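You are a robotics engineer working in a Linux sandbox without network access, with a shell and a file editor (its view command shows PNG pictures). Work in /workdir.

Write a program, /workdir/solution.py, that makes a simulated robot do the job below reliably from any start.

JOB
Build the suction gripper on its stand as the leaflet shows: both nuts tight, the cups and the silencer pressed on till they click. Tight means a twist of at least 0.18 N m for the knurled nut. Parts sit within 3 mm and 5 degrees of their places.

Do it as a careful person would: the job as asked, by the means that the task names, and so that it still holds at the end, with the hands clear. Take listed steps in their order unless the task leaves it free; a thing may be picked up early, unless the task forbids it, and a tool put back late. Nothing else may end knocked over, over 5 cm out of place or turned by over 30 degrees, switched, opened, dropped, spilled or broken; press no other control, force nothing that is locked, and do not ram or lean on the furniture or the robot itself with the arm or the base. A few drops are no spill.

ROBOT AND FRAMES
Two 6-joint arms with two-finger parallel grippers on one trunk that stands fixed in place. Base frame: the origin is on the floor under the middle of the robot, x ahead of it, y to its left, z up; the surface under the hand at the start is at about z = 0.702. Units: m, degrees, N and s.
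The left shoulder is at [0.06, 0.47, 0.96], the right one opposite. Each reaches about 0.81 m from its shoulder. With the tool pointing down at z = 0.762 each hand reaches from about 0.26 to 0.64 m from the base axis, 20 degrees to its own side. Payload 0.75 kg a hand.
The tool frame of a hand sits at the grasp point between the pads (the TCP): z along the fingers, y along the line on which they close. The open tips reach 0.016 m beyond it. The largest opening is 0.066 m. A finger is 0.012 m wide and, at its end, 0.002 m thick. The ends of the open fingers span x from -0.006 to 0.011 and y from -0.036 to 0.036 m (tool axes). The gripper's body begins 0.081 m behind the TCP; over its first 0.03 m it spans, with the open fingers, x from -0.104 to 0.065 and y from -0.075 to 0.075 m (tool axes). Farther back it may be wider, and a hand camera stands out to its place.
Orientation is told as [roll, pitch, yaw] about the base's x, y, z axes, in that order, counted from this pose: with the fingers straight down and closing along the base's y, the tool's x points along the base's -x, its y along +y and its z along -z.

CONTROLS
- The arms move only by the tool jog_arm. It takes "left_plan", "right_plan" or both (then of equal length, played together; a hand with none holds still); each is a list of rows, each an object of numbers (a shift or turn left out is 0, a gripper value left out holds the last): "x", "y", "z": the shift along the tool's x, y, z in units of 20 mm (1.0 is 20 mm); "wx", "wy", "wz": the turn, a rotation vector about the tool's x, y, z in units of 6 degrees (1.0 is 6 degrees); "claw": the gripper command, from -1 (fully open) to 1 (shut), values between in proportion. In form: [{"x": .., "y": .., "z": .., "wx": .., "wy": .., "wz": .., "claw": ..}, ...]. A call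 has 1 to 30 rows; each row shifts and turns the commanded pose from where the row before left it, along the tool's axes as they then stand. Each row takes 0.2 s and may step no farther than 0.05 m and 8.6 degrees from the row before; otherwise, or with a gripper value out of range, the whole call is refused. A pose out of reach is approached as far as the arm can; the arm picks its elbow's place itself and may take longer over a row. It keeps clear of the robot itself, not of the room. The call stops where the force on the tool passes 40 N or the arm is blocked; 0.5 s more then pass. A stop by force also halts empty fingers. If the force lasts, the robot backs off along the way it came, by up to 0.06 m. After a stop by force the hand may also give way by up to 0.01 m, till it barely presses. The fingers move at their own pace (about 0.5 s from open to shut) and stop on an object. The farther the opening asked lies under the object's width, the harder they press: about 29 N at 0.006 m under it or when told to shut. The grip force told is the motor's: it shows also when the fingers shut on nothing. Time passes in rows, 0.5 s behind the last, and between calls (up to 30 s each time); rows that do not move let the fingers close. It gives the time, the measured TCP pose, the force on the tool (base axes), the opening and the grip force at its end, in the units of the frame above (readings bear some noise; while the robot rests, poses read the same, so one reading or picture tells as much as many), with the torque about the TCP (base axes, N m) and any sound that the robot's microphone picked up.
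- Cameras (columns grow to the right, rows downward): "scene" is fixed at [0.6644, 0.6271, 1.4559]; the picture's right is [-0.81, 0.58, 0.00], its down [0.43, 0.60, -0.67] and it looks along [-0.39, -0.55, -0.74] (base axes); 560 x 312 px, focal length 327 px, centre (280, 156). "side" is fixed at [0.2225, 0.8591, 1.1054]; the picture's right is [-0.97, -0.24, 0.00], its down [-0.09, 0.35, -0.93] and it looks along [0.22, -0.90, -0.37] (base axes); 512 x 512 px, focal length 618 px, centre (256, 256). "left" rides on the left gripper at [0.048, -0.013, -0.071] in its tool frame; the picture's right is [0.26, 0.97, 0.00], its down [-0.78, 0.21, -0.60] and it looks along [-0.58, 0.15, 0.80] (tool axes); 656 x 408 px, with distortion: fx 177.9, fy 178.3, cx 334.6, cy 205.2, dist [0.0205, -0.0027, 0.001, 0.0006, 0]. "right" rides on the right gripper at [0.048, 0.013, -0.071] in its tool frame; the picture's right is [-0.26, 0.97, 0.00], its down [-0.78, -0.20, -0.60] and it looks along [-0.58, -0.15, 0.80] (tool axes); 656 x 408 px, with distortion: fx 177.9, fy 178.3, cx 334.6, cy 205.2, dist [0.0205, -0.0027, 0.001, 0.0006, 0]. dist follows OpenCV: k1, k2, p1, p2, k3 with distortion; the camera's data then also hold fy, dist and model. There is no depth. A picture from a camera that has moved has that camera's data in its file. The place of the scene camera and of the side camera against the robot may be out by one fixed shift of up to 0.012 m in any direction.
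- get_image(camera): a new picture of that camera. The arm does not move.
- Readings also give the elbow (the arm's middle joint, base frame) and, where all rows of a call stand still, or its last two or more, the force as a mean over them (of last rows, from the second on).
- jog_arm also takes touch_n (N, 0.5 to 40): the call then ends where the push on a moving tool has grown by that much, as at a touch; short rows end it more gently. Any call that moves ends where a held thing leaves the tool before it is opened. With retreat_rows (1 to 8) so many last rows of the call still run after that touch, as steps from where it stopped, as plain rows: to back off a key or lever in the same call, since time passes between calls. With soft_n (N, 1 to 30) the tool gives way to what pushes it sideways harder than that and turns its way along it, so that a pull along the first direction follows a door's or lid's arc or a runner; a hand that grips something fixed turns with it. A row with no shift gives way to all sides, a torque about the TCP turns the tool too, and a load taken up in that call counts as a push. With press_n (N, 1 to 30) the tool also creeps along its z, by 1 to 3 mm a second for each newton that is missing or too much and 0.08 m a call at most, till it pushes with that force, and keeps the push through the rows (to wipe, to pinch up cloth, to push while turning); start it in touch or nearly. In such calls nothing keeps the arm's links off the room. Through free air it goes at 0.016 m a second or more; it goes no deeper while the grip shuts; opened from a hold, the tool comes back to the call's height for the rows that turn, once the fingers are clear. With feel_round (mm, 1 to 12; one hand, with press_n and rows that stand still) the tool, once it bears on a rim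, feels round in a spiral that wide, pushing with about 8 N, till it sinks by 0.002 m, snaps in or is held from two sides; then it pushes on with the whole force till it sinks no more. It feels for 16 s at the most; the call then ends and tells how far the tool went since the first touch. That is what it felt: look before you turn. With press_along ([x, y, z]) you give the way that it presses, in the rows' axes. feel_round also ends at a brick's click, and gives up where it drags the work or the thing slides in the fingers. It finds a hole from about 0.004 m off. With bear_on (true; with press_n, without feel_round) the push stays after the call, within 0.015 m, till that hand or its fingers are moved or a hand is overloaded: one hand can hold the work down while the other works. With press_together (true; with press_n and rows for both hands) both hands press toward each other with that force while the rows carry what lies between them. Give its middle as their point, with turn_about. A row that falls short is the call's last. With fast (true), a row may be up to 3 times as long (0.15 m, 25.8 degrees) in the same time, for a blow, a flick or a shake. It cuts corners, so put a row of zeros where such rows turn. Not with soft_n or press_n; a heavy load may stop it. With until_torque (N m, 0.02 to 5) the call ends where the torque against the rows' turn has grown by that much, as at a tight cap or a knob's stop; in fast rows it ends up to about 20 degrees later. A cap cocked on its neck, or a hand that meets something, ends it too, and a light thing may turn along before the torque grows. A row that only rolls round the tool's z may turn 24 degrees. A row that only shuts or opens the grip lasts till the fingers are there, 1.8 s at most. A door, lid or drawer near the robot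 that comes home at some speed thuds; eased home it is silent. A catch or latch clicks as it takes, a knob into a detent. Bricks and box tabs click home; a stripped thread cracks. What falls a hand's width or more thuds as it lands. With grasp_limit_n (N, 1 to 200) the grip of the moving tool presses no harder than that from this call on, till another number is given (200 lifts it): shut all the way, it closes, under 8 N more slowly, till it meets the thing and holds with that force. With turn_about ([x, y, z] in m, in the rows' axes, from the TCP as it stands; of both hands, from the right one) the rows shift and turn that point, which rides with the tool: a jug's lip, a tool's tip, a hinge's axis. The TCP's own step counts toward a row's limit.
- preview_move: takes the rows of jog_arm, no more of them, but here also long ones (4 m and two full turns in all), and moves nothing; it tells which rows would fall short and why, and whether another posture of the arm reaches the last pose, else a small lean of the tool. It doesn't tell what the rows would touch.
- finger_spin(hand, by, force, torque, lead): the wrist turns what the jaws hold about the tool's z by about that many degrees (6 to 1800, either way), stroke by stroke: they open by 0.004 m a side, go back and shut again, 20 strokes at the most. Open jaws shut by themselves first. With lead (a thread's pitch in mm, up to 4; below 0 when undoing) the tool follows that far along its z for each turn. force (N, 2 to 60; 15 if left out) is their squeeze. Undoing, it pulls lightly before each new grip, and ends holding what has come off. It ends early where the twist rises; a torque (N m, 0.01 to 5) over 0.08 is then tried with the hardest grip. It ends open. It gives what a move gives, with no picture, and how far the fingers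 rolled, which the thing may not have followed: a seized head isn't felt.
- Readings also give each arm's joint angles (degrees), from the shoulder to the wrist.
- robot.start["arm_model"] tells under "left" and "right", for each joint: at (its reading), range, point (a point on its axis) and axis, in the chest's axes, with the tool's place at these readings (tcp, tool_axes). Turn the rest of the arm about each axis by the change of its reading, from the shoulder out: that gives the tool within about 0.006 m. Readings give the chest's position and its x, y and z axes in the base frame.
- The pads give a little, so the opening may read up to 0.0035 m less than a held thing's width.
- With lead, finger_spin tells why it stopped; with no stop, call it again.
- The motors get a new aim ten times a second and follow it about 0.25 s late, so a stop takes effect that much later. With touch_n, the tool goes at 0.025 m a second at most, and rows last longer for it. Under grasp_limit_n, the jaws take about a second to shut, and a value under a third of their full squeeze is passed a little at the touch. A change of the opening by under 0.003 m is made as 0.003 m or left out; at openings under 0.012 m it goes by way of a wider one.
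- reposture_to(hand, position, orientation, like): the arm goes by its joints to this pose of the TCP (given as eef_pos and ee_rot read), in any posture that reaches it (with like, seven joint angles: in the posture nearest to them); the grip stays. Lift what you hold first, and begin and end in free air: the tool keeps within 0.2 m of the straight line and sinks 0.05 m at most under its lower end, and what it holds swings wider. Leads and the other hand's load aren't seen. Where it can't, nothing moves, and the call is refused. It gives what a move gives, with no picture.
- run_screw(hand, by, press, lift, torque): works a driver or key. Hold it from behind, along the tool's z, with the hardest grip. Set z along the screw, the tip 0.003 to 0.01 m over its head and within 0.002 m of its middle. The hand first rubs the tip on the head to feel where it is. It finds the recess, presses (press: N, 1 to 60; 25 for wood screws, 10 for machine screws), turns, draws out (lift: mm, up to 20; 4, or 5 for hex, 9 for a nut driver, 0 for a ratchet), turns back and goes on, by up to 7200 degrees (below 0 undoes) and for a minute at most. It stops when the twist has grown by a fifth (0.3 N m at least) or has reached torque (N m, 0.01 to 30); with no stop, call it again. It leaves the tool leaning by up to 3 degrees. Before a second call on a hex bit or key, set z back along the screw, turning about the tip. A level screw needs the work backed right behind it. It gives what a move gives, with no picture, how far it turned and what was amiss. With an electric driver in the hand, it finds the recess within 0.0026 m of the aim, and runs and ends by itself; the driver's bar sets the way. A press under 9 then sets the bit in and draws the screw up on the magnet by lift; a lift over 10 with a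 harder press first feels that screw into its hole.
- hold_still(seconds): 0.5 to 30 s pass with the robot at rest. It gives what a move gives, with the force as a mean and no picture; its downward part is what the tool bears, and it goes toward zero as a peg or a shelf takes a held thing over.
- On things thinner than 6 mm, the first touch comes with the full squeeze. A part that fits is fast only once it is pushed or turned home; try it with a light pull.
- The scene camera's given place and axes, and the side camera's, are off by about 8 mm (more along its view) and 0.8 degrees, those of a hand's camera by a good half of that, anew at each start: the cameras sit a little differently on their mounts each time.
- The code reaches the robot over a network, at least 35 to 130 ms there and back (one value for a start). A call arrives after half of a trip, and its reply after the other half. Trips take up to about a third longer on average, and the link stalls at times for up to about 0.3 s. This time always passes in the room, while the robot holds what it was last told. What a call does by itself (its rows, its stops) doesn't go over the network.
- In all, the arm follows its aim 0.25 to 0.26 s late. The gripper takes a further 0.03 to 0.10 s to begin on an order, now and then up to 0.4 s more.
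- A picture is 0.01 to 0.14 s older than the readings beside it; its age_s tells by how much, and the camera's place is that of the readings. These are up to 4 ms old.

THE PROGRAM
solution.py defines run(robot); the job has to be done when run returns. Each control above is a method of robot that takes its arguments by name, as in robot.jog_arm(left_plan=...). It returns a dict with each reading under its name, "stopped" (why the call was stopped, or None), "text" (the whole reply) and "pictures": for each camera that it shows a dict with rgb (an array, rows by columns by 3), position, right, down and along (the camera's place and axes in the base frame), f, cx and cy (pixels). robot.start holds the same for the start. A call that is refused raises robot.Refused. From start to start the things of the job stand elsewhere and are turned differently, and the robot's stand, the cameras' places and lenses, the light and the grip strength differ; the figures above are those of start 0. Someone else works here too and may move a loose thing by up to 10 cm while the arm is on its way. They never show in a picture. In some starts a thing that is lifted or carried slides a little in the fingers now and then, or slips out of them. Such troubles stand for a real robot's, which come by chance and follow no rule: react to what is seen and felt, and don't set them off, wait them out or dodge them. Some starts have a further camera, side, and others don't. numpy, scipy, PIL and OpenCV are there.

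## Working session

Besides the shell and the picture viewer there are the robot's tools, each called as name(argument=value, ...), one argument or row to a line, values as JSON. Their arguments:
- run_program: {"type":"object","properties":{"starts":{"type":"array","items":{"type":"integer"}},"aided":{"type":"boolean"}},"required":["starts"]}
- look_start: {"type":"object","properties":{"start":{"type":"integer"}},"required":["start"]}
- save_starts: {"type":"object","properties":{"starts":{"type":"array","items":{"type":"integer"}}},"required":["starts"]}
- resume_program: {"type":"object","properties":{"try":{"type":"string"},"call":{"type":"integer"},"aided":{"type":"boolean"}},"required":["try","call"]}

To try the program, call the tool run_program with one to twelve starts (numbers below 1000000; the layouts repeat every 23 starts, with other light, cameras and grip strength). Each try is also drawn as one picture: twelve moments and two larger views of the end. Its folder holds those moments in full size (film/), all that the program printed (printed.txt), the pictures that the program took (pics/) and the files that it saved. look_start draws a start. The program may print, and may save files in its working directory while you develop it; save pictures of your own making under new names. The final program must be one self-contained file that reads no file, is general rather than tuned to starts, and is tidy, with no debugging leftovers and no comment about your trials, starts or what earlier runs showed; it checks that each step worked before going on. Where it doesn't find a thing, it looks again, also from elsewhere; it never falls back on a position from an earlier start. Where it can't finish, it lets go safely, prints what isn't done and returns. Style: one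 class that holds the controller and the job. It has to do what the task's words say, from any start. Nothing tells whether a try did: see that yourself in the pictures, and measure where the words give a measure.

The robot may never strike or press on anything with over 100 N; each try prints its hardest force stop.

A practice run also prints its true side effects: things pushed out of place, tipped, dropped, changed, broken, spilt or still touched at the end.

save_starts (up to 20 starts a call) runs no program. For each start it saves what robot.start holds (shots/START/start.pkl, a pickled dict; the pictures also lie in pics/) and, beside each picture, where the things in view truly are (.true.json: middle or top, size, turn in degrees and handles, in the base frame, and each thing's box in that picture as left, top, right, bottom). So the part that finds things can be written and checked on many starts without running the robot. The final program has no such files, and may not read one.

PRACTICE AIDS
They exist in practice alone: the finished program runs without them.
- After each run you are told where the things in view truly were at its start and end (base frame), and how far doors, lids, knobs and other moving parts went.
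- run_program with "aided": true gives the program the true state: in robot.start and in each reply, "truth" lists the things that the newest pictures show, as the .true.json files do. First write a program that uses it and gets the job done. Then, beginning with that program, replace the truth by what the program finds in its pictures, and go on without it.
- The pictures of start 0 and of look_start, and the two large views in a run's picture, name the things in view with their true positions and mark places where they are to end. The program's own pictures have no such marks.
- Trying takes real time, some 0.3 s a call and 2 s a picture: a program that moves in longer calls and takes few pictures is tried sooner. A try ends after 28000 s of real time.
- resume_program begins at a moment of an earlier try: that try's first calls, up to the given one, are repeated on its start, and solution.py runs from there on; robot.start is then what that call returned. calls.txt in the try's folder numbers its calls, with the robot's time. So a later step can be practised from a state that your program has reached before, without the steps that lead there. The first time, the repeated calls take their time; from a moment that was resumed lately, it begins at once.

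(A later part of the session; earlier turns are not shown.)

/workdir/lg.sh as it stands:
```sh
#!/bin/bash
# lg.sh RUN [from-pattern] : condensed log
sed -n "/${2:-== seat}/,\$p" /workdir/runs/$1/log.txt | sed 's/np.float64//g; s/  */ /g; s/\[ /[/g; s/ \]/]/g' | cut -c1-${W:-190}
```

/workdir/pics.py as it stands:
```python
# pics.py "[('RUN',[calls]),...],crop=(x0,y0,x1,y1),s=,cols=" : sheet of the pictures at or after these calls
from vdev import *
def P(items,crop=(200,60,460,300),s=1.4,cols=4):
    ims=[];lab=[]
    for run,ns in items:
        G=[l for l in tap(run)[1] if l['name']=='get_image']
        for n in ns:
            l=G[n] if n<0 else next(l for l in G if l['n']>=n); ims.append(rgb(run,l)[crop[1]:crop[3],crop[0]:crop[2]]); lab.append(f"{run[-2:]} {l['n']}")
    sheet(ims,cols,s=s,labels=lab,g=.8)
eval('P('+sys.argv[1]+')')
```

View /workdir/runs/021_start1/film.png

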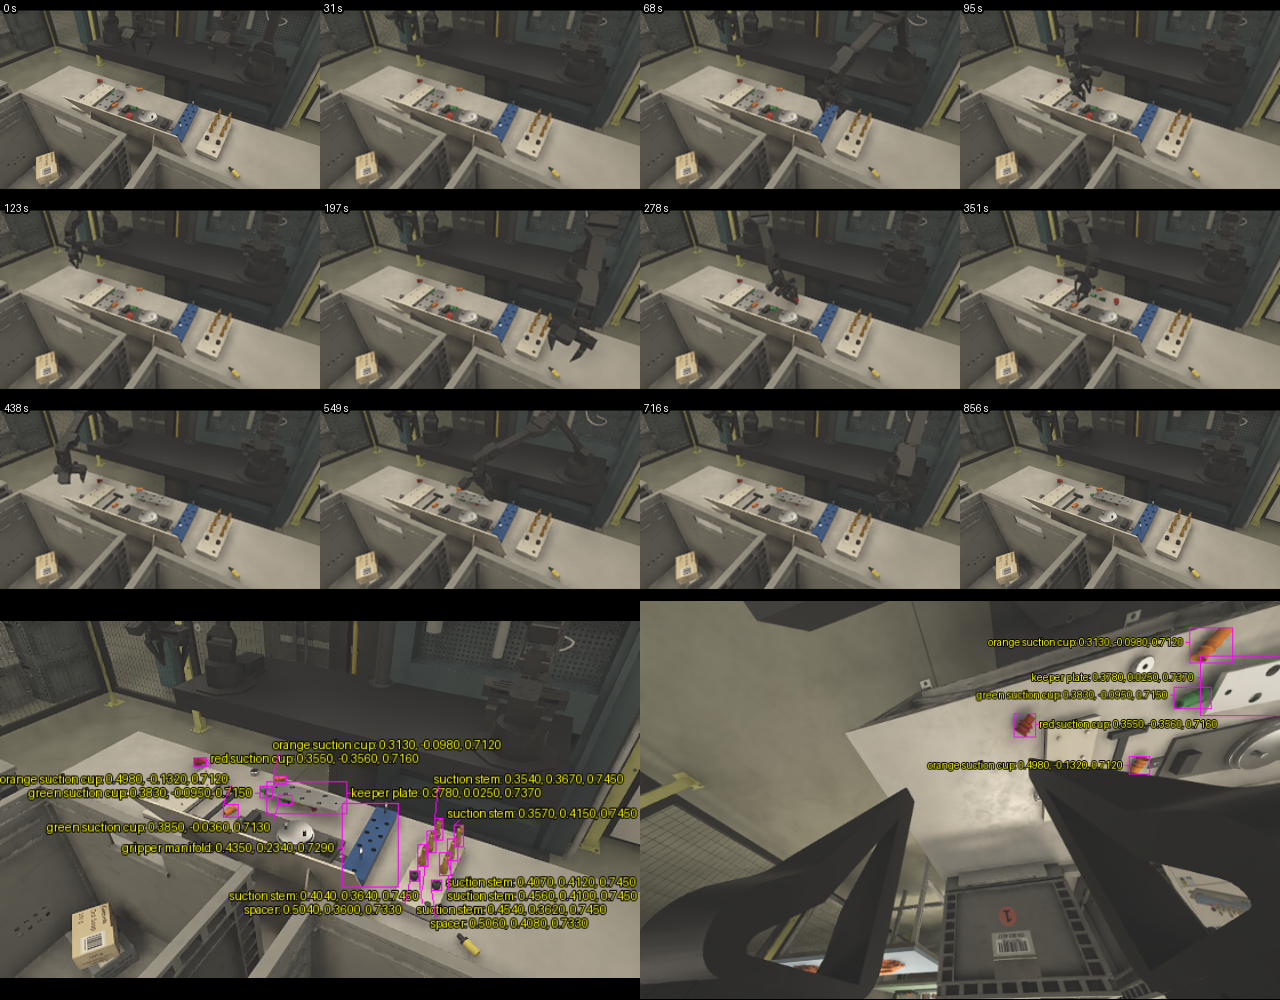

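```bash
cd /workdir; for s in 0 1 2 4 5 6 7 8 9 11 13 22; do echo "--- $s"; sed '/== seat 0/,$d' runs/021_start$s/log.txt | grep 'plate\|found manifold\|found keeper' | sed 's/  */ /g' | awk '/found keeper/{print; exit} {print}' | cut -c1-70; done; cat src/d_zfind.py; cat stock.py
```

```text
--- 0
 plate manifold q 1.01 m 973 [401.05 274.22 703.01]
 found manifold [421.43 274.87 729.92] 0.8492999032869505
 plate keeper q 0.85 m 612 [ 436.93 -180.84 716.19]
 found keeper [ 437.18 -180.17 720.28] 177.89378409224048
--- 1
 plate manifold q 0.54 m 376 [ 484.45 -176.26 702.37]
 plate manifold q 0.55 m 438 [ 484.99 -176.68 702.26]
 found manifold [ 465.09 -175.95 729.48] 179.1544345815141
 plate keeper q 0.86 m 622 [415.76 230.35 715.74]
 found keeper [416.24 230.11 719.85] 2.369076360251377
--- 2
 plate manifold q 0.98 m 730 [429.57 182.79 703.47]
 found manifold [450.15 182.06 730.03] 0.7978358015824675
 plate keeper q 0.92 m 855 [ 491.78 -266.34 716.66]
 found keeper [ 491.79 -265.96 720.79] -179.3280376133839
--- 4
 plate manifold q 1.01 m 987 [403.12 262.56 701.81]
 found manifold [422.16 260.41 728.56] -7.081580392589599
 plate keeper q 0.91 m 778 [ 431.63 -194.39 715.33]
 found keeper [ 432.03 -193.88 719.81] 176.2950723444965
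--- 5
 plate manifold q 0.44 m 241 [ 488.06 -303.23 702.56]
 plate manifold q 0.20 m 99 [ 538.61 -303.18 703.28]
 plate manifold q 0.53 m 235 [ 488.64 -302.85 702.76]
 plate manifold q 0.94 m 668 [519.41 432.26 702.4 ]
 found manifold [539.46 432.77 729.65] 0.7612558616604931
 plate keeper q 0.86 m 431 [ 488.01 -303.12 716.4 ]
 found keeper [ 488.29 -303.64 720.13] 179.19736490054026
--- 6
 plate manifold q 0.98 m 509 [484.45 185.19 702.51]
 found manifold [504.06 188.13 729.3 ] 6.503772961497412
 plate keeper q 0.84 m 630 [ 570.31 -260.65 717.06]
 found keeper [ 569.62 -261.03 721.09] 5.918344145360695
--- 7
 plate manifold q 0.89 m 290 [476.41 152.94 703.83]
 found manifold [496.99 156.41 729.26] 8.11330320143732
 plate keeper q 0.86 m 519 [ 536.19 -285.47 716.77]
 found keeper [ 536.41 -284.33 721.24] -2.757822424603314
--- 8
 plate manifold q 0.46 m 301 [ 492.78 -221.92 702.44]
 plate manifold q 0.91 m 502 [393.9 131.24 702.7 ]
 found manifold [405.45 148.23 729.59] 57.24505630777793
 plate keeper q 0.92 m 590 [ 492.89 -221.92 716.22]
 found keeper [ 492.67 -221.63 720.04] 174.38714812945275
--- 9
 plate manifold q 0.42 m 515 [ 387.48 -177.81 701.73]
 plate manifold q 1.00 m 557 [287.36 135.22 701.71]
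 found manifold [286.67 154.6 729.57] 95.18376577692716
 plate keeper q 0.89 m 774 [ 387.91 -177.64 715.62]
 found keeper [ 387.47 -177.38 719.96] -0.6174056603093899
--- 11
 plate manifold q 0.98 m 572 [393.43 136.65 703.03]
 found manifold [413.86 132.75 729.7 ] -10.142337159416245
 plate keeper q 1.02 m 683 [ 438.42 -325.69 715.01]
 found keeper [ 437.66 -326.1 719.1 ] -0.4865722602611304
--- 13
 plate manifold q 0.70 m 526 [316.8 70.46 702.48]
 found manifold [311.5 51.27 729.03] -107.87747550913745
 plate keeper q 0.94 m 668 [ 435.48 -262.74 716.2 ]
 found keeper [ 434.46 -263.69 720.17] -173.90405339654376
--- 22
 plate manifold q 0.94 m 527 [465.69 25.25 702.5 ]
 found manifold [481.87 35.73 729.38] 31.172074005771766
 plate keeper q 0.95 m 846 [ 559.55 -372.34 715.51]
 found keeper [ 559.22 -372.53 719.56] 6.9858207373917995


def top_view(view, height, cell):
    """A picture laid out on a level plane around its camera: colours, places, and where it shows that plane."""
    steps = np.arange(-0.33, 0.33, cell)
    places = np.stack(np.broadcast_arrays(view.T[0, 3] + 0.08 + steps[:, None], view.T[1, 3] + steps, height), -1)
    pixels, few = project(view, places), places[::3, ::3]
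    blind = hidden(view, few.reshape(-1, 3), [(s, view.T @ T) for s, T in view.blinds]).reshape(few.shape[:2])
    blind = cv2.resize(cv2.dilate(blind.astype(np.uint8), np.ones((3, 3))), pixels.shape[:2]) > 0
    return Record(rgb=sample(softened(view), pixels), places=places,
                  shown=in_picture(view, pixels) & ~blind)


def plate_guesses(view, s, foot, count=6):
    """The level poses at which the rims of a plate's top face lie on most edges of a picture."""
    cell, level = 0.003, s.blocks[0].corners[:, 2].max()
    rims = outline(s, s.centre + 0.5 * UP)
    rims = rims[(np.abs(rims[:, 2] - level) < 1e-4) & (rims[:, 9] != PAINT['none'])]
    rims = rims[::max(1, len(rims) // 70)]
    top = top_view(view, foot + level, cell)
    grey = np.log(np.maximum(top.rgb[..., 1], 0.05))
    gx, gy = cv2.Sobel(grey, -1, 0, 1), cv2.Sobel(grey, -1, 1, 0)
    strength = np.minimum(np.hypot(gx, gy) / 0.3, 1) * top.shown
    pad = int(s.radius / cell) + 12
    maps = []
    for way in np.arange(12) * np.pi / 12:
        along = cv2.dilate((strength * np.cos(np.arctan2(gy, gx) - way) ** 8).astype(np.float32), np.ones((3, 3)))
        along = np.where(top.shown, along - 0.7 * cv2.blur(along, (11, 11)), 0.12)
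        maps.append(np.pad(along.astype(np.float32), pad))
    guesses, size = [], len(grey)
    for yaw in np.arange(0, 2 * np.pi, 3 * DEG):
        cells = np.rint(rims[:, :3] @ spin(2, yaw).T / cell).astype(int) + pad
        ways = np.rint((np.arctan2(rims[:, 7], rims[:, 6]) + yaw) * 12 / np.pi).astype(int) % 12
        score = sum(maps[way][i:i + size, j:j + size] for (i, j, _), way in zip(cells, ways))
        for _ in range(2):
            i, j = np.unravel_index(score.argmax(), score.shape)
            guesses.append((score[i, j], yaw, top.places[i, j] - UP * level))
            score[max(i - 8, 0):i + 8, max(j - 8, 0):j + 8] = 0
    best = []
    for _, yaw, p in sorted(guesses, key=lambda guess: -guess[0]):
        if all(norm(p - other) > 0.02 or abs(wrap(yaw - turn)) > 10 * DEG for turn, other in best):
            best.append((yaw, p))
    return [frame(spin(2, yaw), p) for yaw, p in best[:count]]


def fit_views(views, s, T, cov, others):
    """Fits a shape to views one after the other; gives its pose and how well they then show it."""
    slop, rest = spread(0.8, 0.5), cov
    for coarse in (True, False):
        finds = []
        for view in views:
            centre = apply(T, s.centre)
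            finds.append(fit(view, [(s, T)], others, centre, rest + slop, coarse))
            gain = rest @ np.linalg.inv(rest + slop)
            T = twist(gain @ finds[-1].step, centre) @ T
            rest = rest - gain @ (rest + slop - finds[-1].cov) @ gain.T
        rest = np.linalg.inv(np.linalg.inv(cov) + np.linalg.inv(rest + spread(0.7, 3)))
    merit, count = sum(found.merit for found in finds), sum(len(found.edges.points) for found in finds if found.edges)
    return Record(T=T, merit=merit, quality=merit / (count + 30), finds=finds)


def directions(tilts, count):
    return [spin(2, 2 * np.pi * k / count) @ spin(1, tilt * DEG)
            for tilt in tilts for k in range(count if tilt % 180 else 1)]


def identify(views, kind, point, others):
    """The pose near a point in which views show a small part best, out of all the ways it may lie."""
    s = SHAPES[kind]
    turns = directions((0, 90), 12)[:7] + directions((35,), 5) if kind in RINGS else (
        directions((0, 180, 90), 12) + directions((50, 130), 7))
    finds = [Record(T=frame(R, point - R @ (s.centre + UP * along))) for R in turns
             for along in {'stem': (-0.014, 0.01), 'silencer': (0.007,)}.get(kind, (0,))]
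    for keep, some, shift, turn in ((7, views[:1], 4, 13), (2, views[:3], 3, 10), (1, views, 1.5, 5)):
        tried = []
        for found in finds:
            cov, axis = spread(shift, turn), found.T[:3, 2]
            cov[:3, :3] += np.outer(axis, axis) * (shift / 20 * s.radius) ** 2
            tried.append(fit_views(some, s, found.T, cov, others))
            sunk = TABLE - apply(tried[-1].T, s.points)[:, 2].min()
            tried[-1].merit -= 5 * len(some) * max(sunk / MM - shift - 2, 0)
        finds = sorted(tried, key=lambda found: -found.merit)[:keep]
    return finds[0]


def covered(view, bodies):
    """A mask of the pixels that bodies cover, with a small margin."""
    height, width = view.rgb.shape[:2]
    pixels = np.stack(np.meshgrid(np.arange(1, width, 3), np.arange(1, height, 3)), -1)
    mask = hidden(view, view.T[:3, 3] + sight_lines(view, pixels), bodies).reshape(pixels.shape[:2])
    return cv2.resize(cv2.dilate(mask.astype(np.uint8), np.ones((3, 3))), (width, height)) > 0


def clues(view, kind, bodies):
    """How much each pixel hints at a part not yet known: by its hue, or else by curved edges left unexplained."""
    soft = softened(view)
    known = [(s, T) for s, T in bodies if not s.blocks or s is SHAPES['leaflet']]
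    bare = (~covered(view, known) & ~view.blind).astype(np.float32)
    if kind in HUES:
        hue, saturation, value = cv2.split(cv2.cvtColor(soft, cv2.COLOR_RGB2HSV))
        match = (np.abs(wrap((hue - HUES[kind]) * DEG)) < 7 * DEG) & (saturation > 0.2) & (value > 0.1)
        return cv2.GaussianBlur(bare * match, (0, 0), 4)
    for pixel in visible_edges(view, bodies, []).pixels:
        cv2.circle(bare, pixel.round().astype(int).tolist(), 3, 0, -1)
    grey = np.log(np.maximum(soft.max(2), 0.1))
    gx, gy = cv2.Sobel(grey, -1, 1, 0), cv2.Sobel(grey, -1, 0, 1)
    bare *= np.clip(np.hypot(gx, gy) / 0.5 - 0.2, 0, 1) / (gx * gx + gy * gy + 1e-6)
    xx, xy, yy = (cv2.GaussianBlur(bare * term, (0, 0), 6) for term in (gx * gx, gx * gy, gy * gy))
    return xx + yy - np.hypot(xx - yy, 2 * xy)


def showing(views, point, bodies, within):
    """The views that show a point, the nearest first."""
    near = sorted(views, key=lambda view: norm(view.T[:3, 3] - point))
    return [view for view in near if norm(view.T[:3, 3] - point) < within and in_picture(view, project(view, point), 8)
            and not hidden(view, point[None], bodies + [(s, view.T @ T) for s, T in view.blinds])[0]]


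def hints(views, kind, places, bodies):
    """How well views agree that a part of a kind, not yet known, is at each of the places."""
    total, weights = 0, 0.2
    for view in views:
        near = np.flatnonzero(norm(places[:, 0] - view.T[:3, 3]) < 0.35)
        if len(near):
            pixels, weight, hint = project(view, places[near]), *np.zeros((2, *places.shape[:2]))
            shown = in_picture(view, pixels) & (sample(view.blind.astype(np.float32), pixels) < 0.5)
            weight[near] = shown * np.clip(0.35 - norm(places[near] - view.T[:3, 3]), 0, 0.15)
            hint[near] = sample(clues(view, kind, bodies), pixels)
            total, weights = total + weight * hint, weights + weight
    return total / weights
# offline take_stock on the views of a logged try:  python3 stock.py RUN [k]
from vdev import *
def load(run,k=0):
    st,L=tap(run); f=sorted(glob.glob(f'/workdir/runs/{run}/stock_*.pkl'),key=lambda f:int(f.split('_')[-1][:-4]))[k]
    b=GripperBuilder.__new__(GripperBuilder); vars(b).update(pickle.load(open(f,'rb'))); b.robot=None; b.snapped=False
    for s in b.seats: s.proud=getattr(s,'proud',0)
    for t in b.things: t.shape=SHAPES[t.kind]
    for v in b._views:
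        l=[l for l in L if l['n']==v.n]
        p=dict(l[0]['r']['pictures'][v.arm.name],rgb=rgb(run,l[0])) if l and l[0]['name']=='get_image' else st['pictures'][v.arm.name]
        v.rgb=p['rgb']; v.gain=make_view(p,None).gain; v.blinds=[(s,inverse(v.arm.mount)@T) for s,T in fingers(v.width)]
    b.circle=lambda point,*a,**k: (print('      (circle)'),showing(b._views,point,[],0.35)[:3])[1]
    return b,b._views
if __name__=='__main__':
    b,V=load(sys.argv[1],int(sys.argv[2]) if len(sys.argv)>2 else 0); t=time.time(); b.take_stock(V,list(SHAPES)); print('missing',[t.kind for t in b.things if t.lost],'cpu',time.time()-t)
```

```bash
cd /workdir; cat src/c_models.py; sed -n 1,200p src/d_vision.py
```

```text
STEM_SEATS = [(x, y) for y in (17, -17) for x in (-50, 0, 50)]
STUDS = (-90, 90)
PORT = 128
CUPS = {'green': (-50, 12, 'green'), 'red': (0, 15, 'red'), 'orange': (50, 10.5, 'brass')}
CUP_GRIP = 6.0
LYING_TILTS = {'stem': 95.5, 'silencer': 91, 'green': 87, 'red': 87, 'orange': 87, 'nut': 90, 'spacer': 90}
MOST_TRIES, MOST_SECONDS = 18, 7000
PITCH, THREAD = 1 * MM, 6.2 * MM
SEATED, TIGHT, SHORT_STROKE = 0.14, 0.2, 30 * DEG
SKEWS, JERK = (0, 25 * DEG, -25 * DEG), 45 * DEG
RINGS = ('nut', 'spacer')
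PLATES = ('manifold', 'keeper')
FIXTURES = ('stand', 'leaflet', 'rack', 'board', 'feet')
HUES = {'red': 1, 'orange': 24.5, 'stem': 38, 'silencer': 51.5, 'green': 131}

# The leaflet's steps: a kind of part, its place on the manifold (the manifold's own is on the stand),
# and how far above that place it first meets its mate.
STEPS = [('manifold', (0, 0, 30), 16.5),
         *[('stem', (x, y, 4), 18) for x, y in STEM_SEATS],
         *[('spacer', (x, 0, 22), 31.5) for x in STUDS],
         ('keeper', (0, 0, 36), 31.3),
         *[('nut', (x, 0, 44), 9.5) for x in STUDS],
         *[(kind, (x, y, 67.3), 10.3) for y in (17, -17) for kind, (x, _, _) in CUPS.items()],
         ('silencer', (PORT, 0, 8), 14)]


def cup(lip, paint):
    profile = [(0, 7.8), (10.6, 8), (14.6, lip - 1), (18.6, lip - 3.8), (22.2, lip - 1), (26.5, lip - 3.8), (32, lip)]
    return shape(lathe(profile, paint, creases=(6,)), hole(0, 0, 0, 8.3, -1), hole(0, 0, 27, 5.6, 1, 'throat'))


def make_shapes():
    stem = [(0, 4.9), (1.5, 6), (18, 6), (18, 9), (32, 9), (32, 6), (63.3, 6), (63.3, 4), (72, 4), (74, 2.7)]
    return {
        **{kind: cup(lip, paint) for kind, (_, lip, paint) in CUPS.items()},
        'stem': shape(lathe(stem, 'brass', creases=(4,), step=1.5), hole(0, 0, 74, 3.5)),
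        'spacer': shape(lathe([(0, 9), (14, 9)], 'dark'), hole(0, 0, 14, 6.6), hole(0, 0, 0, 6.6, -1)),
        'nut': shape(lathe([(0, 11.7), (1, 12.8), (13, 12.8), (14, 11.7)], 'metal', creases=(0, 3), step=2),
                     *[hole(0, 0, 14, 6.2), hole(0, 0, 0, 6.2, -1)] * 3),
        'silencer': shape(lathe([(0, 3.9), (1.5, 4.9), (14, 4.9), (14, 8.4), (18, 8.4)], 'dark'),
                          lathe([(18, 8.1), (45.5, 8.1), (47, 7.5)], 'brass')),
        'manifold': shape(box((-104.8, 144.8), (-27.8, 27.8), (0.5, 22), 'blue', True),
                          *[lathe([(22, 3), (53.5, 3)], 'none', x) for x in STUDS],
                          *[hole(x, y, 22, 12.15) for x, y in STEM_SEATS],
                          hole(25, 0, 22, 10), hole(-25, 0, 22, 8.15), hole(PORT, 0, 22, 9.8)),
        'keeper': shape(box((-105, 105), (-28, 28), (0, 8), 'metal', True),
                        *[hole(x, y, 8, 13) for x, y in STEM_SEATS], *[hole(x, 0, 8, 7) for x in STUDS]),
        'stand': shape(box((-110, 150), (-50, 50), (0, 10), 'dark', True),
                       *[box((x - 12, x + 12), (-22, 22), (10, 30), 'metal', True, 4) for x in (-90, 125)],
                       *[box((x - 10, x + 10), (-12, 12), (0, 4), 'dark', step=4) for x in (-120, 160)],
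                       lathe([(10, 45), (20, 45), (20, 41.5), (30, 41.5)], 'metal', creases=(1, 3), step=4),
                       lathe([(30, 5), (46, 5)], 'metal', 25, creases=(1,)),
                       lathe([(30, 4), (46, 4)], 'metal', -25, creases=(1,))),
        'leaflet': shape(block([(x, y + 0.49 * up, 0.87 * up) for x in (-210, 210) for y in (0, 3) for up in (4, 301)],
                               'metal', step=8)),
        'feet': shape(*[box((x - 7, x + 7), (-29, 29), (0, 14), 'dark') for x in (-69, 69)]),
        'rack': shape(box((-122, 122), (-44, 44), (0, 24), 'metal', True)),
        'board': shape(box((-122, 122), (-44, 44), (0, 16), 'metal', True),
                       *[lathe([(16, 3), (22, 3)], 'none', x, y) for x in range(-100, 101, 50) for y in (-24, 24)]),
        'robot': shape(box((0, 190), (-700, 700), (600, 860), 'none', step=200),
                       box((0, 161), (-700, 700), (600, 930), 'none', step=200)),
    }


SHAPES = make_shapes()


def finger(side):
    """One finger with its knuckle, in tool axes, with the edge of its tip on the plane y = 0."""
    corners = [(-25.3, 6.7, -50), (-1.2, 0, 16), (-23.3, 30.9, -50), (-1.2, 1.9, 16),
               (21.7, 6.7, -50), (8.6, 0, 16), (21.7, 30.9, -50), (8.6, 1.9, 16)]
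    return shape(block(np.array(corners) * [1, side, 1], 'dark', step=1.5),
                 box((-27, 33), (3 * side, 34 * side), (-85, -48), 'none'))


FINGERS = {side: finger(side) for side in (1, -1)}


def fingers(opening):
    return [(FINGERS[side], frame(None, (0, side * opening / 2, 0))) for side in (1, -1)]


# ---------------------------------------------------------------- pictures

def make_view(picture, pose):
    """A picture with its white balance, its lens and its camera's pose."""
    sample = picture['rgb'][::4, ::4].reshape(-1, 3).astype(np.float32)
    grey = sample[np.ptp(sample, axis=1) < 0.25 * sample.max(1)]
    level = grey.sum(1)
    white = np.median(grey[level >= np.percentile(level, 75)], axis=0)
    lens = np.array([[picture['f'], 0, picture['cx']], [0, picture.get('fy', picture['f']), picture['cy']], [0, 0, 1]])
    return Record(rgb=picture['rgb'], gain=white.mean() / white / max(white.mean(), 110), lens=lens, T=pose,
                  bend=np.array(picture.get('dist', np.zeros(5)), float), blinds=[])


def camera_pose(picture):
    U, _, V = np.linalg.svd(np.array([picture['right'], picture['down'], picture['along']]).T)
    return frame(U @ V, picture['position'])


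def project(view, points):
    """Pixels of points; those behind or far beside the camera land outside the picture."""
    c = (points - view.T[:3, 3]) @ view.T[:3, :3]
    xy = c[..., :2] / np.maximum(c[..., 2:], 1e-4)
    x, y = np.moveaxis(xy * np.minimum(1, 2.6 / np.maximum(norm(xy), 1e-9))[..., None], -1, 0)
    k1, k2, p1, p2 = view.bend[:4]
    r = x * x + y * y
    gain = 1 + r * (k1 + r * k2)
    u = x * gain + 2 * p1 * x * y + p2 * (r + 2 * x * x)
    v = y * gain + 2 * p2 * x * y + p1 * (r + 2 * y * y)
    return np.stack([view.lens[0, 0] * u + view.lens[0, 2], view.lens[1, 1] * v + view.lens[1, 2]], -1)


def sight_lines(view, pixels):
    flat = cv2.undistortPoints(np.array(pixels, float).reshape(-1, 1, 2), view.lens, view.bend).reshape(-1, 2)
    return unit(np.c_[flat, np.ones(len(flat))] @ view.T[:3, :3].T)


def on_level(view, pixels, height):
    """Where the sight lines of pixels meet a level plane."""
    ways = sight_lines(view, pixels)
    return view.T[:3, 3] + ways * ((height - view.T[2, 3]) / np.minimum(ways[:, 2:], -1e-3))


def in_picture(view, pixels, margin=3):
    height, width = view.rgb.shape[:2]
    return ((pixels > margin) & (pixels < (width - 1 - margin, height - 1 - margin))).all(-1)


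def softened(view):
    return cv2.GaussianBlur(view.rgb.astype(np.float32) * view.gain, (0, 0), 0.8).astype(np.float32)


def sample(image, pixels):
    pixels = pixels.astype(np.float32)
    return cv2.remap(image, pixels[..., 0], pixels[..., 1], cv2.INTER_CUBIC, borderMode=cv2.BORDER_REPLICATE)


def hidden(view, points, bodies, paints=None):
    """Which points lie behind a body, or in line with a solid of their own paint."""
    eye = view.T[:3, 3]
    ways, reach = unit(points - eye), norm(points - eye)
    result = np.zeros(len(points), bool)
    for s, T in bodies:
        centre = apply(T, s.centre) - eye
        near = np.flatnonzero(~result & (centre @ centre - (ways @ centre) ** 2 < s.radius ** 2))
        if len(near):
            back = np.linalg.inv(T[:3, :3].T)
            local = (eye - T[:3, 3]) @ back, ways[near] @ back
            result[near] = crossings(s, *local, reach[near] - 1.5 * MM)[1].any(1)
            if paints is not None:
                solid, hits = crossings(s, *local, reach[near] + 1)
                result[near] |= (hits & (solid == paints[near, None])).any(1)
    return result


def visible_edges(view, bodies, others):
    """The edge samples of (shape, pose) bodies that a picture should show."""
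    eye = view.T[:3, 3]
    rows = []
    for s, T in bodies:
        e = outline(s, np.linalg.solve(T[:3, :3], eye - T[:3, 3]))
        R = T[:3, :3].T
        rows.append(np.c_[apply(T, e[:, :3]), e[:, 3:6] @ R, e[:, 6:9] @ R, e[:, 9]])
    e = np.vstack(rows)
    e = e[in_picture(view, project(view, e[:, :3])) & (e[:, 9] != PAINT['none'])]
    points, pixels, paints = e[:, :3], project(view, e[:, :3]), e[:, 9].astype(int)
    along = unit(project(view, points + 1e-4 * e[:, 3:6]) - pixels)
    normals = along[:, ::-1] * [1, -1]
    slopes = np.stack([((project(view, points + 1e-5 * axis) - pixels) * normals).sum(1) / 1e-5
                       for axis in np.eye(3)], 1)
    sign = np.sign((slopes * e[:, 6:9]).sum(1))[:, None]
    normals, slopes = normals * sign, slopes * sign
    aside = slopes / np.maximum((slopes ** 2).sum(1), 1.0)[:, None]
    inner = np.isin(paints, (PAINT['hole'], PAINT['throat'], PAINT['crease']))
    probes = points + ~inner[:, None] * aside + (paints == PAINT['throat'])[:, None] * unit(eye - points) * 8 * MM
    blinds = [(s, view.T @ T) for s, T in view.blinds]
    foreign = others + blinds
    drop = (hidden(view, probes, bodies, np.where(inner, -1, paints))
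            | hidden(view, points + 2.5 * aside, foreign, np.where(paints <= PAINT['red'], paints, -1))
            | hidden(view, points - 2.5 * aside, foreign))
    faint = ~drop & (paints <= PAINT['dark'])
    faint[faint] = hidden(view, 2 * (points + 1.5 * aside)[faint] - eye, blinds)
    drop |= faint & np.isin(paints, (PAINT['brass'], PAINT['dark']))
    keep = ~drop & (norm(slopes) > 1)
    return Record(points=points[keep], pixels=pixels[keep], normals=normals[keep], slopes=slopes[keep],
                  paints=paints[keep], faint=faint[keep])


def edge_steps(view, edges, span):
    """How sharply the picture steps, as each edge should, at half pixels across it."""
    offsets = np.arange(-2 * span - 2, 2 * span + 3) / 2
    across = edges.pixels[:, None] + offsets[:, None] * edges.normals[:, None]
    along = edges.normals[:, None, ::-1] * [0.8, -0.8]
    colours = np.mean([sample(view.rgb, across + k * along) for k in (-1, 0, 1)], axis=0) * view.gain
    values = np.einsum('nkc,nc->nk', colours, CHANNEL[edges.paints])
    steps = (values[:, :-4] + values[:, 1:-3] - values[:, 3:-1] - values[:, 4:]) / 2
    polarity = POLARITY[edges.paints][:, None]
    return np.where(polarity == 0, np.abs(steps), steps * polarity) / CONTRAST[edges.paints][:, None]


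def edge_peaks(steps):
    """The offset of every step's peak, and its strength (zero where there is none)."""
    left, middle, right = steps[:, :-2], steps[:, 1:-1], steps[:, 2:]
    peak = (middle >= left) & (middle > right) & (middle > 1)
    fine = 0.5 * (left - right) / np.minimum(left - 2 * middle + right, -1e-6)
    places = (np.arange(middle.shape[1]) - (middle.shape[1] - 1) / 2 + np.where(peak, fine, 0)) / 2
    return places, np.where(peak, middle, 0)


def coarse_step(view, edges, slopes, cov, rng):
    """Searches the whole prior for the motion that lays most edge samples on steps."""
    every = max(1, len(slopes) // 200)
    edges = Record(**{name: value[::every] for name, value in vars(edges).items()})
    slopes = slopes[::every]
    root = np.linalg.cholesky(cov)
    gain = slopes @ root
    sigma = np.percentile(norm(gain), 80)
    span = int(np.clip(3 * sigma + 2, 4, 45))
    strength = edge_peaks(edge_steps(view, edges, span))[1]
    marks = np.sqrt(np.minimum(strength, 8) / 8).astype(np.float32)
    rows, middle = np.arange(len(marks))[:, None] * marks.shape[1], (marks.shape[1] - 1) / 2
    trials, width = rng.normal(size=(6, 900)) * 1.2, max(sigma / 3, 0.8)
    trials[:, 0] = 0
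    while True:
        bell = np.exp(-0.5 * (np.arange(-int(5 * width), int(5 * width) + 1) / (2 * width)) ** 2)
        near = np.minimum(cv2.filter2D(marks, -1, bell[None], borderType=cv2.BORDER_CONSTANT), 1).ravel()
        at = np.clip(np.rint(2 * gain @ trials + middle), 0, 2 * middle).astype(int)
        score = near[rows + at].mean(0) - 0.002 * (trials ** 2).sum(0)
        best = trials[:, np.argsort(-score)[:25]]
        if width < 0.55:
            return root @ best[:, 0]
        scatter = np.linalg.cholesky(np.linalg.inv(np.eye(6) + gain.T @ gain / (len(gain) * 0.25 * width ** 2)))
        trials = np.c_[best, np.repeat(best, 16, axis=1) + scatter @ rng.normal(size=(6, 400))]
        width *= 0.7


def swelling(edges):
    """Blur and sheen widen or narrow outlines and holes a little; this much, in pixels, is left open."""
    holes = np.isin(edges.paints, (PAINT['hole'], PAINT['throat']))
    return 0.6 * np.c_[~holes & (edges.paints != PAINT['crease']), holes]


def fit(view, bodies, others, centre, cov, coarse=True):
    """Moves bodies together, within a prior about a centre, until their edges lie on the picture's.

    Gives the motion, its covariance, the share of edge samples matched, and their number."""
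    total, prior, rng = np.zeros(6), np.eye(8), np.random.default_rng(0)
    prior[:6, :6] = np.linalg.inv(cov)
    result = Record(motion=np.eye(4), step=total, cov=cov, share=0.0, count=0, merit=0.0, edges=None)
    for stage in range(4):
        motion = twist(total, centre)
        edges = visible_edges(view, [(s, motion @ T) for s, T in bodies], others)
        if len(edges.points) < 8:
            return result
        slopes = np.c_[edges.slopes, np.cross(edges.points - centre - total[:3], edges.slopes)]
        if stage == 0 and coarse:
            total = coarse_step(view, edges, slopes, cov, rng)
            continue
        places, strength = edge_peaks(edge_steps(view, edges, 5))
        slopes, step, rows = np.c_[slopes, swelling(edges)], np.zeros(8), np.arange(len(slopes))
        for width in (2.5, 1.7, 1.2, 0.9, 0.8) if stage < 2 else (1.2, 0.9, 0.8):
            misses = places - (slopes @ step)[:, None]
            pick = np.argmax(np.sqrt(strength) * np.exp(-0.5 * (misses / (1.5 * width)) ** 2), axis=1)
            miss, sure = misses[rows, pick], np.minimum(strength[rows, pick], 3) / 3
            weights = sure * np.maximum(1 - (miss / (2 * width)) ** 2, 0) ** 2 / 0.5 ** 2
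            info = slopes.T @ (slopes * weights[:, None]) + prior
            step = step + np.linalg.solve(info, slopes.T @ (weights * miss) - prior @ (np.r_[total, 0, 0] + step))
        total = np.r_[total[:3] + step[:3], rotvec(rotation(step[3:6]) @ rotation(total[3:]))]
        if np.abs(slopes[:, :6] @ step[:6]).max() < 0.6:
            break
    edges.found, edges.miss = (sure > 0) & (np.abs(miss) < 1), miss
    strength = np.minimum(strength, 10)
    merit = np.log((1 + edges.found * strength[rows, pick]) / (1.3 + strength.sum(1) / 5)).sum()
    return Record(motion=twist(total, centre), step=total, cov=np.linalg.inv(info)[:6, :6], swell=step[6:],
                  share=edges.found.sum() / (1e-6 + (edges.found | ~edges.faint).sum()),
                  count=int(edges.found.sum()), merit=merit, edges=edges)
```

```bash
cd /workdir; W=220 ./lg.sh 021_start7 'stand \[' | grep -v 'hint\|closer\|plate\|stand 0\|stand 1\|keeper 0\|keeper 1\|found stem' | awk '/== seat 0/{f=1} f||/found|stand \[/' | uniq | head -90
```

```text
 stand [557.35 -30.93 701.92] leaflet [4.74 123.84 1.88] [368, 602, 286, 602, 602] [array([1.27, -0.47, 0.74, -3.06, -0.66, 1.02]), array([1.12, -0.12, -0.05, -2.41, -1.37, 2.28])]
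 found manifold [496.99 156.41 729.26] 8.11330320143732
 found keeper [536.41 -284.33 721.24] -2.757822424603314
 found board [559.9 -417.02 713.64] -161.20795730559112
 found rack [522.18 288.17 714.] 1.7752603776317797
 found red [585.79 -198.12 718.89] axis [-0. -0. 1.] q 0.85
 found red [368.29 -402.16 718.85] axis [-0. -0. 1.] q 0.80
 found orange [589.37 -77.19 723.42] axis [0.8 0.59 -0.02] q 0.55
 found orange [440.54 -185.99 712.03] axis [1. 0.05 0.03] q 0.86
 found silencer [637.98 381.18 709.6] axis [-0.03 -1. -0.03] q 0.87
 found green [601.76 -407.65 729.97] axis [-0.97 -0.25 0.05] q 0.74
 found green [421.8 -217.55 714.47] axis [-0.44 0.9 0.04] q 0.66
 found nut [457.28 -134.16 707.97] axis [0.04 -0. 1.] q 0.65
 found nut [373.47 -283.76 708.96] axis [-0.01 0.04 1.] q 0.70
 found spacer [572.59 265.41 732.12] axis [-0. -0.01 1.] q 1.02
 found spacer [570.89 313.46 732.38] axis [0. -0.01 1.] q 0.98
== seat 0 manifold call 88 t 146 cpu 80
 route!! orange [589.37 -77.19 723.42] 13.8 right skew 0 toll 0.0 beta -120 h 17 (array([441.26, -367.99, 710.81]), array([-0.86, 0.5 , 0.05]))
 #92 right [578.35 -113.87 765.73]
 manifold 0.99/320 q0.98 [2.3 1.1 1.1 0.2 -0.1 -0.3]
 orange 0.90/96 q0.48 [-0. -0.2 -0.1 1.5 -2.1 1.4]
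 #95 right [581.89 -103.23 746.95]
 manifold 1.00/307 q0.99 [0.7 0.2 0.4 0.1 -0. -0.1]
 orange 0.92/95 q0.53 [0.3 -0.3 -0.2 1.6 -2.1 -2.2]
 shut orange miss [-5.35 -1.36 3.15 -0.08 -0.68 -0.51] w 16.7 5.3
 #105 right [572.73 -87.43 746.75]
 orange 0.91/78 q0.64 [1.1 0.4 0.9 2.4 -3.4 -0.2]
 manifold 0.99/304 q1.01 [1.1 0. 0.4 0. -0. -0.1]
 TRUE orange suction cup [-2.29 -0.19 -0.67] tilt 83 est 85
 route orange held 7.4 right skew 0 toll 0.0 beta 138 h 19 (array([441.49, -367.99, 710.81]), array([-0.86, 0.5 , 0.05]))
 #107 right [424.33 -358.14 755.19]
 orange 1.00/86 q1.07 [-0.2 0.1 -0.5 0.1 0.5 -0.8]
 TRUE orange suction cup [-4.86 -0.17 -0.79] tilt 83 est 85
 #109 right [432.64 -360.32 732.73]
 orange 1.00/87 q0.96 [-0.1 0. -0.1 0.1 0.4 -0.3]
 TRUE orange suction cup [-5.28 0.51 -0.65] tilt 84 est 86
 put orange [1.01 0.24 0.55 0.28 -0.38 0.05]
 #113 right [451.64 -375.26 764.41]
 orange 1.00/106 q1.04 [-0.2 0.3 -1. -1.8 -3.2 -0.1]
 route manifold [497.41 156.94 728.87] 12.4 left skew 0 toll 0.0 beta 5 h 13 (array([387.72, 80. , 701.5]), array([0., 0., 1.]))
 #117 left [492.22 156.98 766.01]
 manifold 1.00/234 q1.13 [0.3 -1.1 0.4 -0.1 -0.1 -0.2]
 manifold 1.00/234 q1.13 [0.1 0.1 0.3 0. -0.1 -0.1]
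 #119 left [491.5 157.32 749.67]
 manifold 1.00/231 q1.11 [-0.1 -0.2 0.2 -0. -0. 0.]
 manifold 1.00/231 q1.11 [-0. 0. 0.1 -0. -0.1 0.]
 shut manifold miss [0.08 -0.04 -1.05 -0.11 -0.24 -0.38] w 55.9 26.0
 #125 left [482.93 162.94 744.03]
 manifold 0.96/219 q1.04 [-0.7 0.2 0.5 -0.1 -0.6 0.2]
 route manifold held 11.4 left skew 0 toll 0.0 beta -5 h 12 (array([387.78, 80. , 701.5]), array([0., 0., 1.]))
 #128 left [382.04 67.26 753.57]
 manifold 0.92/210 q0.99 [0.1 -0.1 0.1 -0.1 0.1 0.]
 #130 left [390.06 64.42 730.25]
 manifold 1.00/227 q1.05 [0. 0.1 -0.1 0. -0.1 -0.]
 put manifold [3.3 0.21 2.03 0.09 -0.32 0.21]
 #134 left [394.58 62.91 773.05]
 manifold 1.00/236 q1.11 [-0.4 -0.1 -0.2 -0.3 0.3 0.]
 manifold 1.00/236 q1.11 [0. -0. 0. -0. -0. -0.]
 route manifold [391.29 59.44 731.01] 7.3 right skew 0 toll 3.5 beta -35 h 15 seat
 #138 right [385.59 15.3 759.77]
 manifold 1.00/210 q1.11 [1.8 -0.5 -2.6 -0.1 -0.1 0.1]
 manifold 1.00/213 q1.10 [0.1 0.1 -0.2 -0. 0. 0.]
 #140 right [389.32 28.1 748.72]
 manifold 1.00/219 q1.07 [0.2 -0.3 -0.5 -0.1 0. -0.]
 manifold 1.00/219 q1.07 [0. -0.1 -0.1 -0. 0. -0.]
 shut manifold miss [-0.21 -0.02 0.45 -0.12 -0.08 0.27] w 56.6 26.5
 #147 right [384.37 36.59 748.56]
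 manifold 0.96/101 q0.84 [0.2 1.3 -1.7 -6.3 -2.2 -2.3]
 route manifold held 2.5 right skew 0 toll 3.5 beta 33 h 15 seat
 #149 right [527.5 -46.74 776.71]
 manifold 0.99/81 q0.81 [0.2 0.2 -0.5 -3.6 -0.6 -0.6]
 #154 right [532.68 -49.64 776.97]
 manifold BAD 0.31/25 q-0.23 [0.1 0.1 -0.4 -1.4 -0.3 0.]
 manifold 0.87/76 q0.62 [-0.2 -1.5 -2.2 -5. 1.5 3.5]
 hover [-30.05 12.92 16.4 -5.36 2.91 7.6] w 56.6
 landed [-28.35 16.4 -0.78 -1.46 0.01 4.22] slow [-0.08 1.] [-16.3, -3.3, 1.9]
 RUB manifold 0 [-20.28 7.32 -14.33 -8.09 -8.31 6.1] [-33.3, -13.2, -2.5]
 #158 right [534.93 -55.42 761.97]
 manifold BAD 0.20/16 q-1.06 [0. -0.5 -0.3 -0.7 0.3 0.2]
 manifold BAD 0.56/39 q0.41 [-1.9 -1. 7.7 4.2 3.8 4.4]
 pushed [-21.54 6.1 -16.6 -8.15 -8.47 6.47] [-25.6, -15.7, 3.5] []
 SETBACK the arm was stopped on its way ['stopped in row 3 (right hand): the force on the tool passed its limit at 40 N (the readings are from after the stop); the commanded pose is now the measured one']
 route manifold held 2.8 right skew 0 toll 3.5 beta 37 h 16 seat
 #165 right [546.66 -40.12 813.26]
 manifold BAD 0.30/23 q-0.02 [0.5 -1.2 -12.8 -7.5 1. -2.4]
 manifold BAD 0.25/19 q-0.30 [0.8 0. -12.4 -6.4 0. -4.3]
 #166 right [546.66 -40.12 813.26]
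 manifold BAD 0.29/23 q-0.01 [0.6 -1. -12.7 -7.5 0.7 -2.2]
 manifold BAD 0.19/15 q-0.58 [0.9 0.4 -11.9 -6.4 -0.7 -3.9]
 manifold BAD 0.00/0 q0.00 [0. 0. 0. 0. 0. 0.]
```

View /workdir/runs/021_start7/film.png

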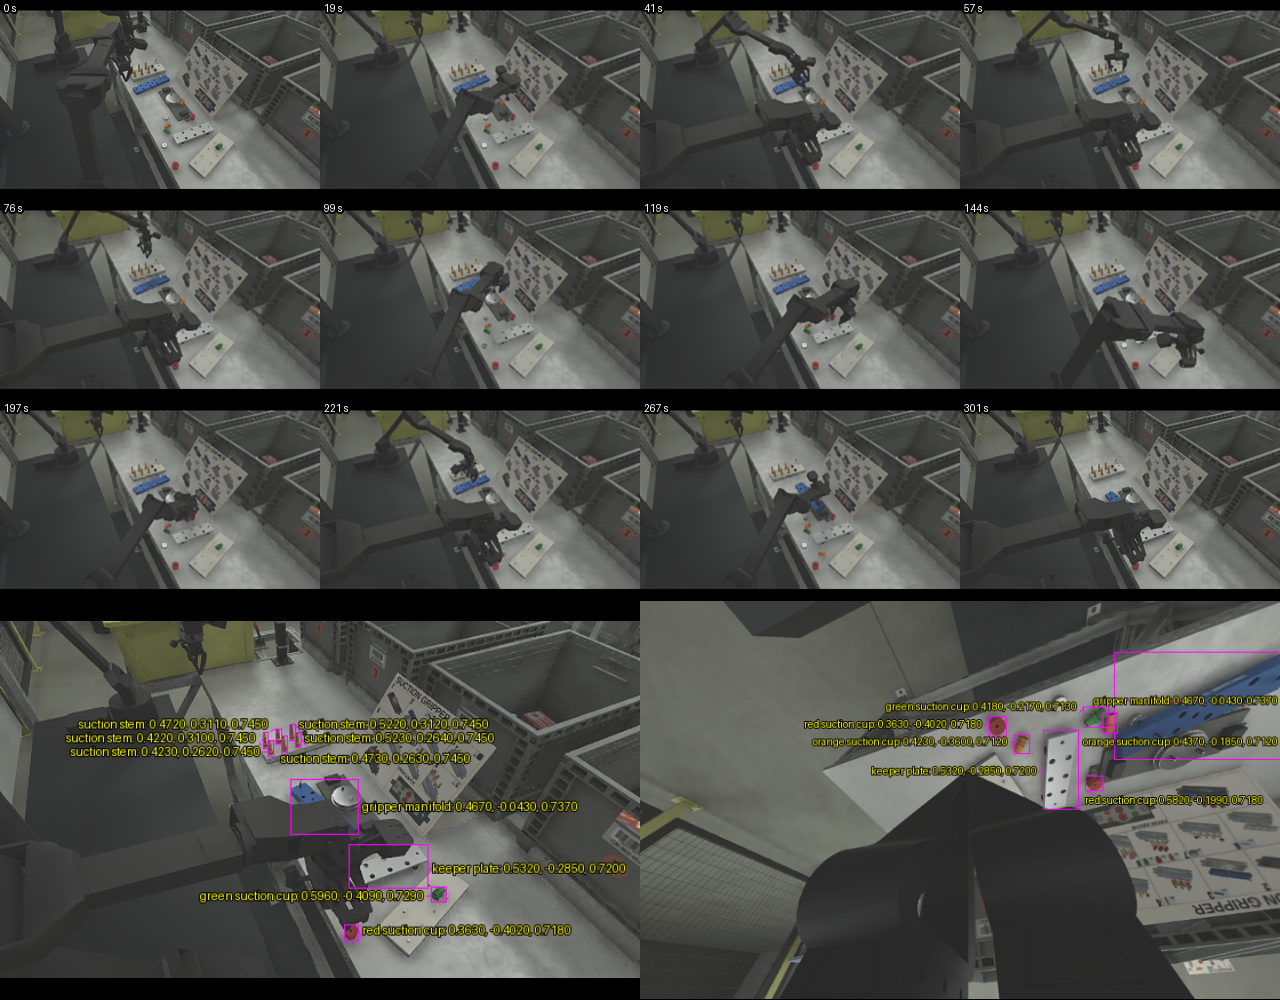

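```bash
cd /workdir; cat src/e_zroom.py; python3 pics.py "[('021_start7',[140,147,149,154])],crop=(0,0,656,408),s=1,cols=2"
```

```text
# ---------------------------------------------------------------- room for the hand

def distance(s, points):
    """How far points, in a shape's axes, lie outside it."""
    gaps = [(b.planes[:, :3] @ points.T - b.planes[:, 3:]).max(0) for b in s.blocks]
    if len(s.cones):
        z0, z1, r0, r1, x, y, _ = s.cones.T[:, :, None]
        px, py, pz = points.T
        out = np.hypot(px - x, py - y) - r0 - (r1 - r0) * np.clip((pz - z0) / (z1 - z0), 0, 1)
        over = np.maximum(z0 - pz, pz - z1)
        gaps.append((np.hypot(np.maximum(out, 0), np.maximum(over, 0)) + np.minimum(np.maximum(out, over), 0)).min(0))
    return np.min(gaps, axis=0)


def clearance(poses, points, bodies, enough=0.02, floor=TABLE):
    """For each pose, the least gap between its points (x, y, z, margin) and the table or a body."""
    if len(poses) > 1000:
        return np.concatenate([clearance(some, points, bodies, enough, floor) for some in np.array_split(poses, 2)])
    x, y, z = (poses[:, :3].transpose(1, 0, 2) @ np.c_[points[:, :3], np.ones(len(points))].T).astype(np.float32)
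    gaps, reach = np.minimum((z - points[:, 3]).min(1) - floor, enough), enough + points[:, 3].max()
    x, y, z, index = x.ravel(), y.ravel(), z.ravel(), np.arange(x.size)
    boxes = [(rim.min(0) - reach, rim.max(0) + reach, s, T) for s, T in bodies for rim in [apply(T, s.points)]]
    for k, (low, high, s, T) in enumerate(sorted(boxes, key=lambda box: -box[1][2])):
        if k in (2, 3, 8):
            keep = z < high[2]
            x, y, z, index = x[keep], y[keep], z[keep], index[keep]
        low, high = low.astype(np.float32), high.astype(np.float32)
        near = np.flatnonzero((x > low[0]) & (x < high[0]) & (y > low[1]) & (y < high[1]) & (z < high[2]))
        if len(near):
            pose, point = np.divmod(index[near], len(points))
            places = np.c_[x[near], y[near], z[near]]
            np.minimum.at(gaps, pose, distance(s, (places - T[:3, 3]) @ T[:3, :3]) - points[point, 3])
    return gaps


def skin(x, y, z, counts, margin):
    """Points on the faces of a block whose x and y ranges change from its first z to its second."""
    u, v, w = (a.ravel() for a in np.meshgrid(*[np.linspace(0, 1, n) for n in counts]))
    def between(ends, k):
        low, high = np.outer(1 - w, ends[0]).T + np.outer(w, ends[1]).T
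        return low + (high - low) * k
    points = np.c_[between(x, u), between(y, v), z[0] + (z[1] - z[0]) * w, margin[0] + (margin[1] - margin[0]) * w]
    return points[(u % 1 == 0) | (v % 1 == 0) | (w == 0)] * MM


FINGER_SKIN = np.vstack([skin([(-1.5, 9), (-8, 12)], [(0, 2), (2, 10)], (16, -2), (3, 2, 5), (0, 0.5)),
                         skin([(-10, 13), (-25, 22)], [(2, 12), (7, 31)], (-7, -50), (4, 2, 6), (1, 3)),
                         skin([(-27, 33)] * 2, [(3, 34)] * 2, (-52, -78), (4, 3, 2), (4, 5))])
BODY_SKIN = np.vstack([skin([(-104, 65)] * 2, [(-75, 75)] * 2, (-81, -111), (11, 9, 2), (3, 3)),
                       skin([(40, 72)] * 2, [(-34, 34)] * 2, (-66, -100), (2, 5, 2), (3, 3)),
                       skin([(-60, 60), (-40, 40)], [(-50, 50), (-40, 40)], (-140, -210), (3, 3, 3), (12, 12))])


def hand_points(opening):
    finger_points = FINGER_SKIN + (0, opening / 2, 0, 0)
    return np.vstack([finger_points, finger_points * (1, -1, 1, 1), BODY_SKIN])


def part_points(s, T):
    points = apply(T, s.points[::max(1, len(s.points) // 90)])
    return np.c_[points, np.zeros(len(points))]


def resting(s, R, place):
    """The pose of a shape that is turned by R and lies on the table with its middle over a place."""
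    offset = np.r_[(R @ s.centre)[:2], (s.points @ R[2]).min()]
    return frame(R, np.r_[place[:2], TABLE] - offset)


def room_over(s):
    """The room that a plate passes through as it is lifted."""
    low, high = s.blocks[0].corners.min(0) / MM, s.blocks[0].corners.max(0) / MM
    return shape(box((low[0], high[0]), (low[1], high[1]), (high[2] - 2, high[2] + 60), 'none', step=99))


ROOM_OVER_STAND = shape(box((-125, 165), (-62, 62), (0, 90), 'none', step=99))
STACK = shape(box((-111, 151), (-34, 34), (25, 60), 'none', step=99), box((-105, 136), (-32, 32), (60, 90), 'none', step=99),
              box((-63, 63), (-33, 33), (90, 130), 'none', step=99))


# ---------------------------------------------------------------- ways to hold the parts

def grasps_across(place, width, tilts, depth=11, cost=0.0, heading=0.0, lean=0.0):
    """Tool poses, in a part's axes, that pinch it at a place so far along the fingers.

    A grasp has a toll for taking the part, and a cost for fitting it, most where the camera sees the part end on."""
    pinch = np.array([3.7, 0, depth]) * MM
    return [Record(T=pointing(np.array(place) * MM, heading * DEG, tilt * DEG) @ frame(spin(0, lean * DEG)) @ frame(None, -pinch),
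                   pinch=pinch, width=width * MM, toll=abs(lean) * 0.7, cost=cost + 3 * np.exp(-((tilt + 28) / 25) ** 2))
            for tilt in tilts]


def grasps_endwise(length):
    """Tool poses that pinch a round part by its ends, to get it out of a tight place."""
    pinch = np.array([3.7, 0, 13]) * MM
    return [Record(T=frame(spin(0, side * np.pi / 2), UP * length * MM / 2) @ frame(None, -pinch), pinch=pinch,
                   width=length * MM, toll=4.0, cost=np.inf) for side in (1, -1)]


def make_grasps():
    steep, around = range(-45, 56, 5), [*range(-180, 180, 10), -135, -55, -45, 45, 55, 135]
    level = [*range(-60, 70, 10), -90, -75, -45, 45, 75, 90]
    grasps = {
        'manifold': [], 'keeper': grasps_across((0, 0, 4), 56, steep, 8) + grasps_across((0, 0, 5), 56, steep[:-2], 14.5, 1),
        'stem': grasps_across((0, 0, 26), 18, around) + grasps_across((0, 0, 48), 12, level, 9, 0.5),
        'spacer': grasps_across((0, 0, 9), 18, level, 12) + grasps_endwise(14),
        'nut': grasps_across((0, 0, 8), 26, level, 12) + grasps_endwise(14),
        'silencer': grasps_across((0, 0, 30), 16, around, 13) + grasps_endwise(47),
        **{kind: grasps_across((0, 0, 17), 2 * lip, around) + grasps_endwise(32) for kind, (_, lip, _) in CUPS.items()}}
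    for heading, side in ((0, 1), (180, -1)):
        grasps['manifold'] += grasps_across((20, 0, 13), 56, steep, 9, 0, heading)
        for lean in (5, -5):
            grasps['manifold'] += grasps_across((20 - 12 * side, 0, 15), 56, (35, 40, 45, 50), 10, 0, heading, lean)
    for lean in (5, -5):
        grasps['keeper'] += grasps_across((0, 0, 4), 56, (10, 20, 30, 40, 45), 8, 0, 0, lean)
        grasps['keeper'] += grasps_across((0, 0, 6), 56, (30, 35, 40, 45), 14.5, 1, 0, lean)
    return grasps


def symmetries(kind):
    """The motions that leave a part as it was."""
    count = {'manifold': 1, 'keeper': 2}.get(kind, 24)
    turns = frame(spin(2, np.arange(count) * 2 * np.pi / count))
    flip = twist(np.array([0, 0, 0, np.pi, 0, 0]), SHAPES[kind].centre)
    return np.concatenate([turns, turns @ flip]) if kind in (*RINGS, 'keeper') else turns


GRASPS = make_grasps()
TURNING_GRASPS = [Record(**{**vars(grasp), 'cost': abs(tilt) / 10}) for tilt in (*range(-30, 51, 10), 45)
                  for grasp in grasps_across((0, 0, 9), 26, [tilt], 12)]
SYMMETRIES = {kind: symmetries(kind) for kind in GRASPS}
```

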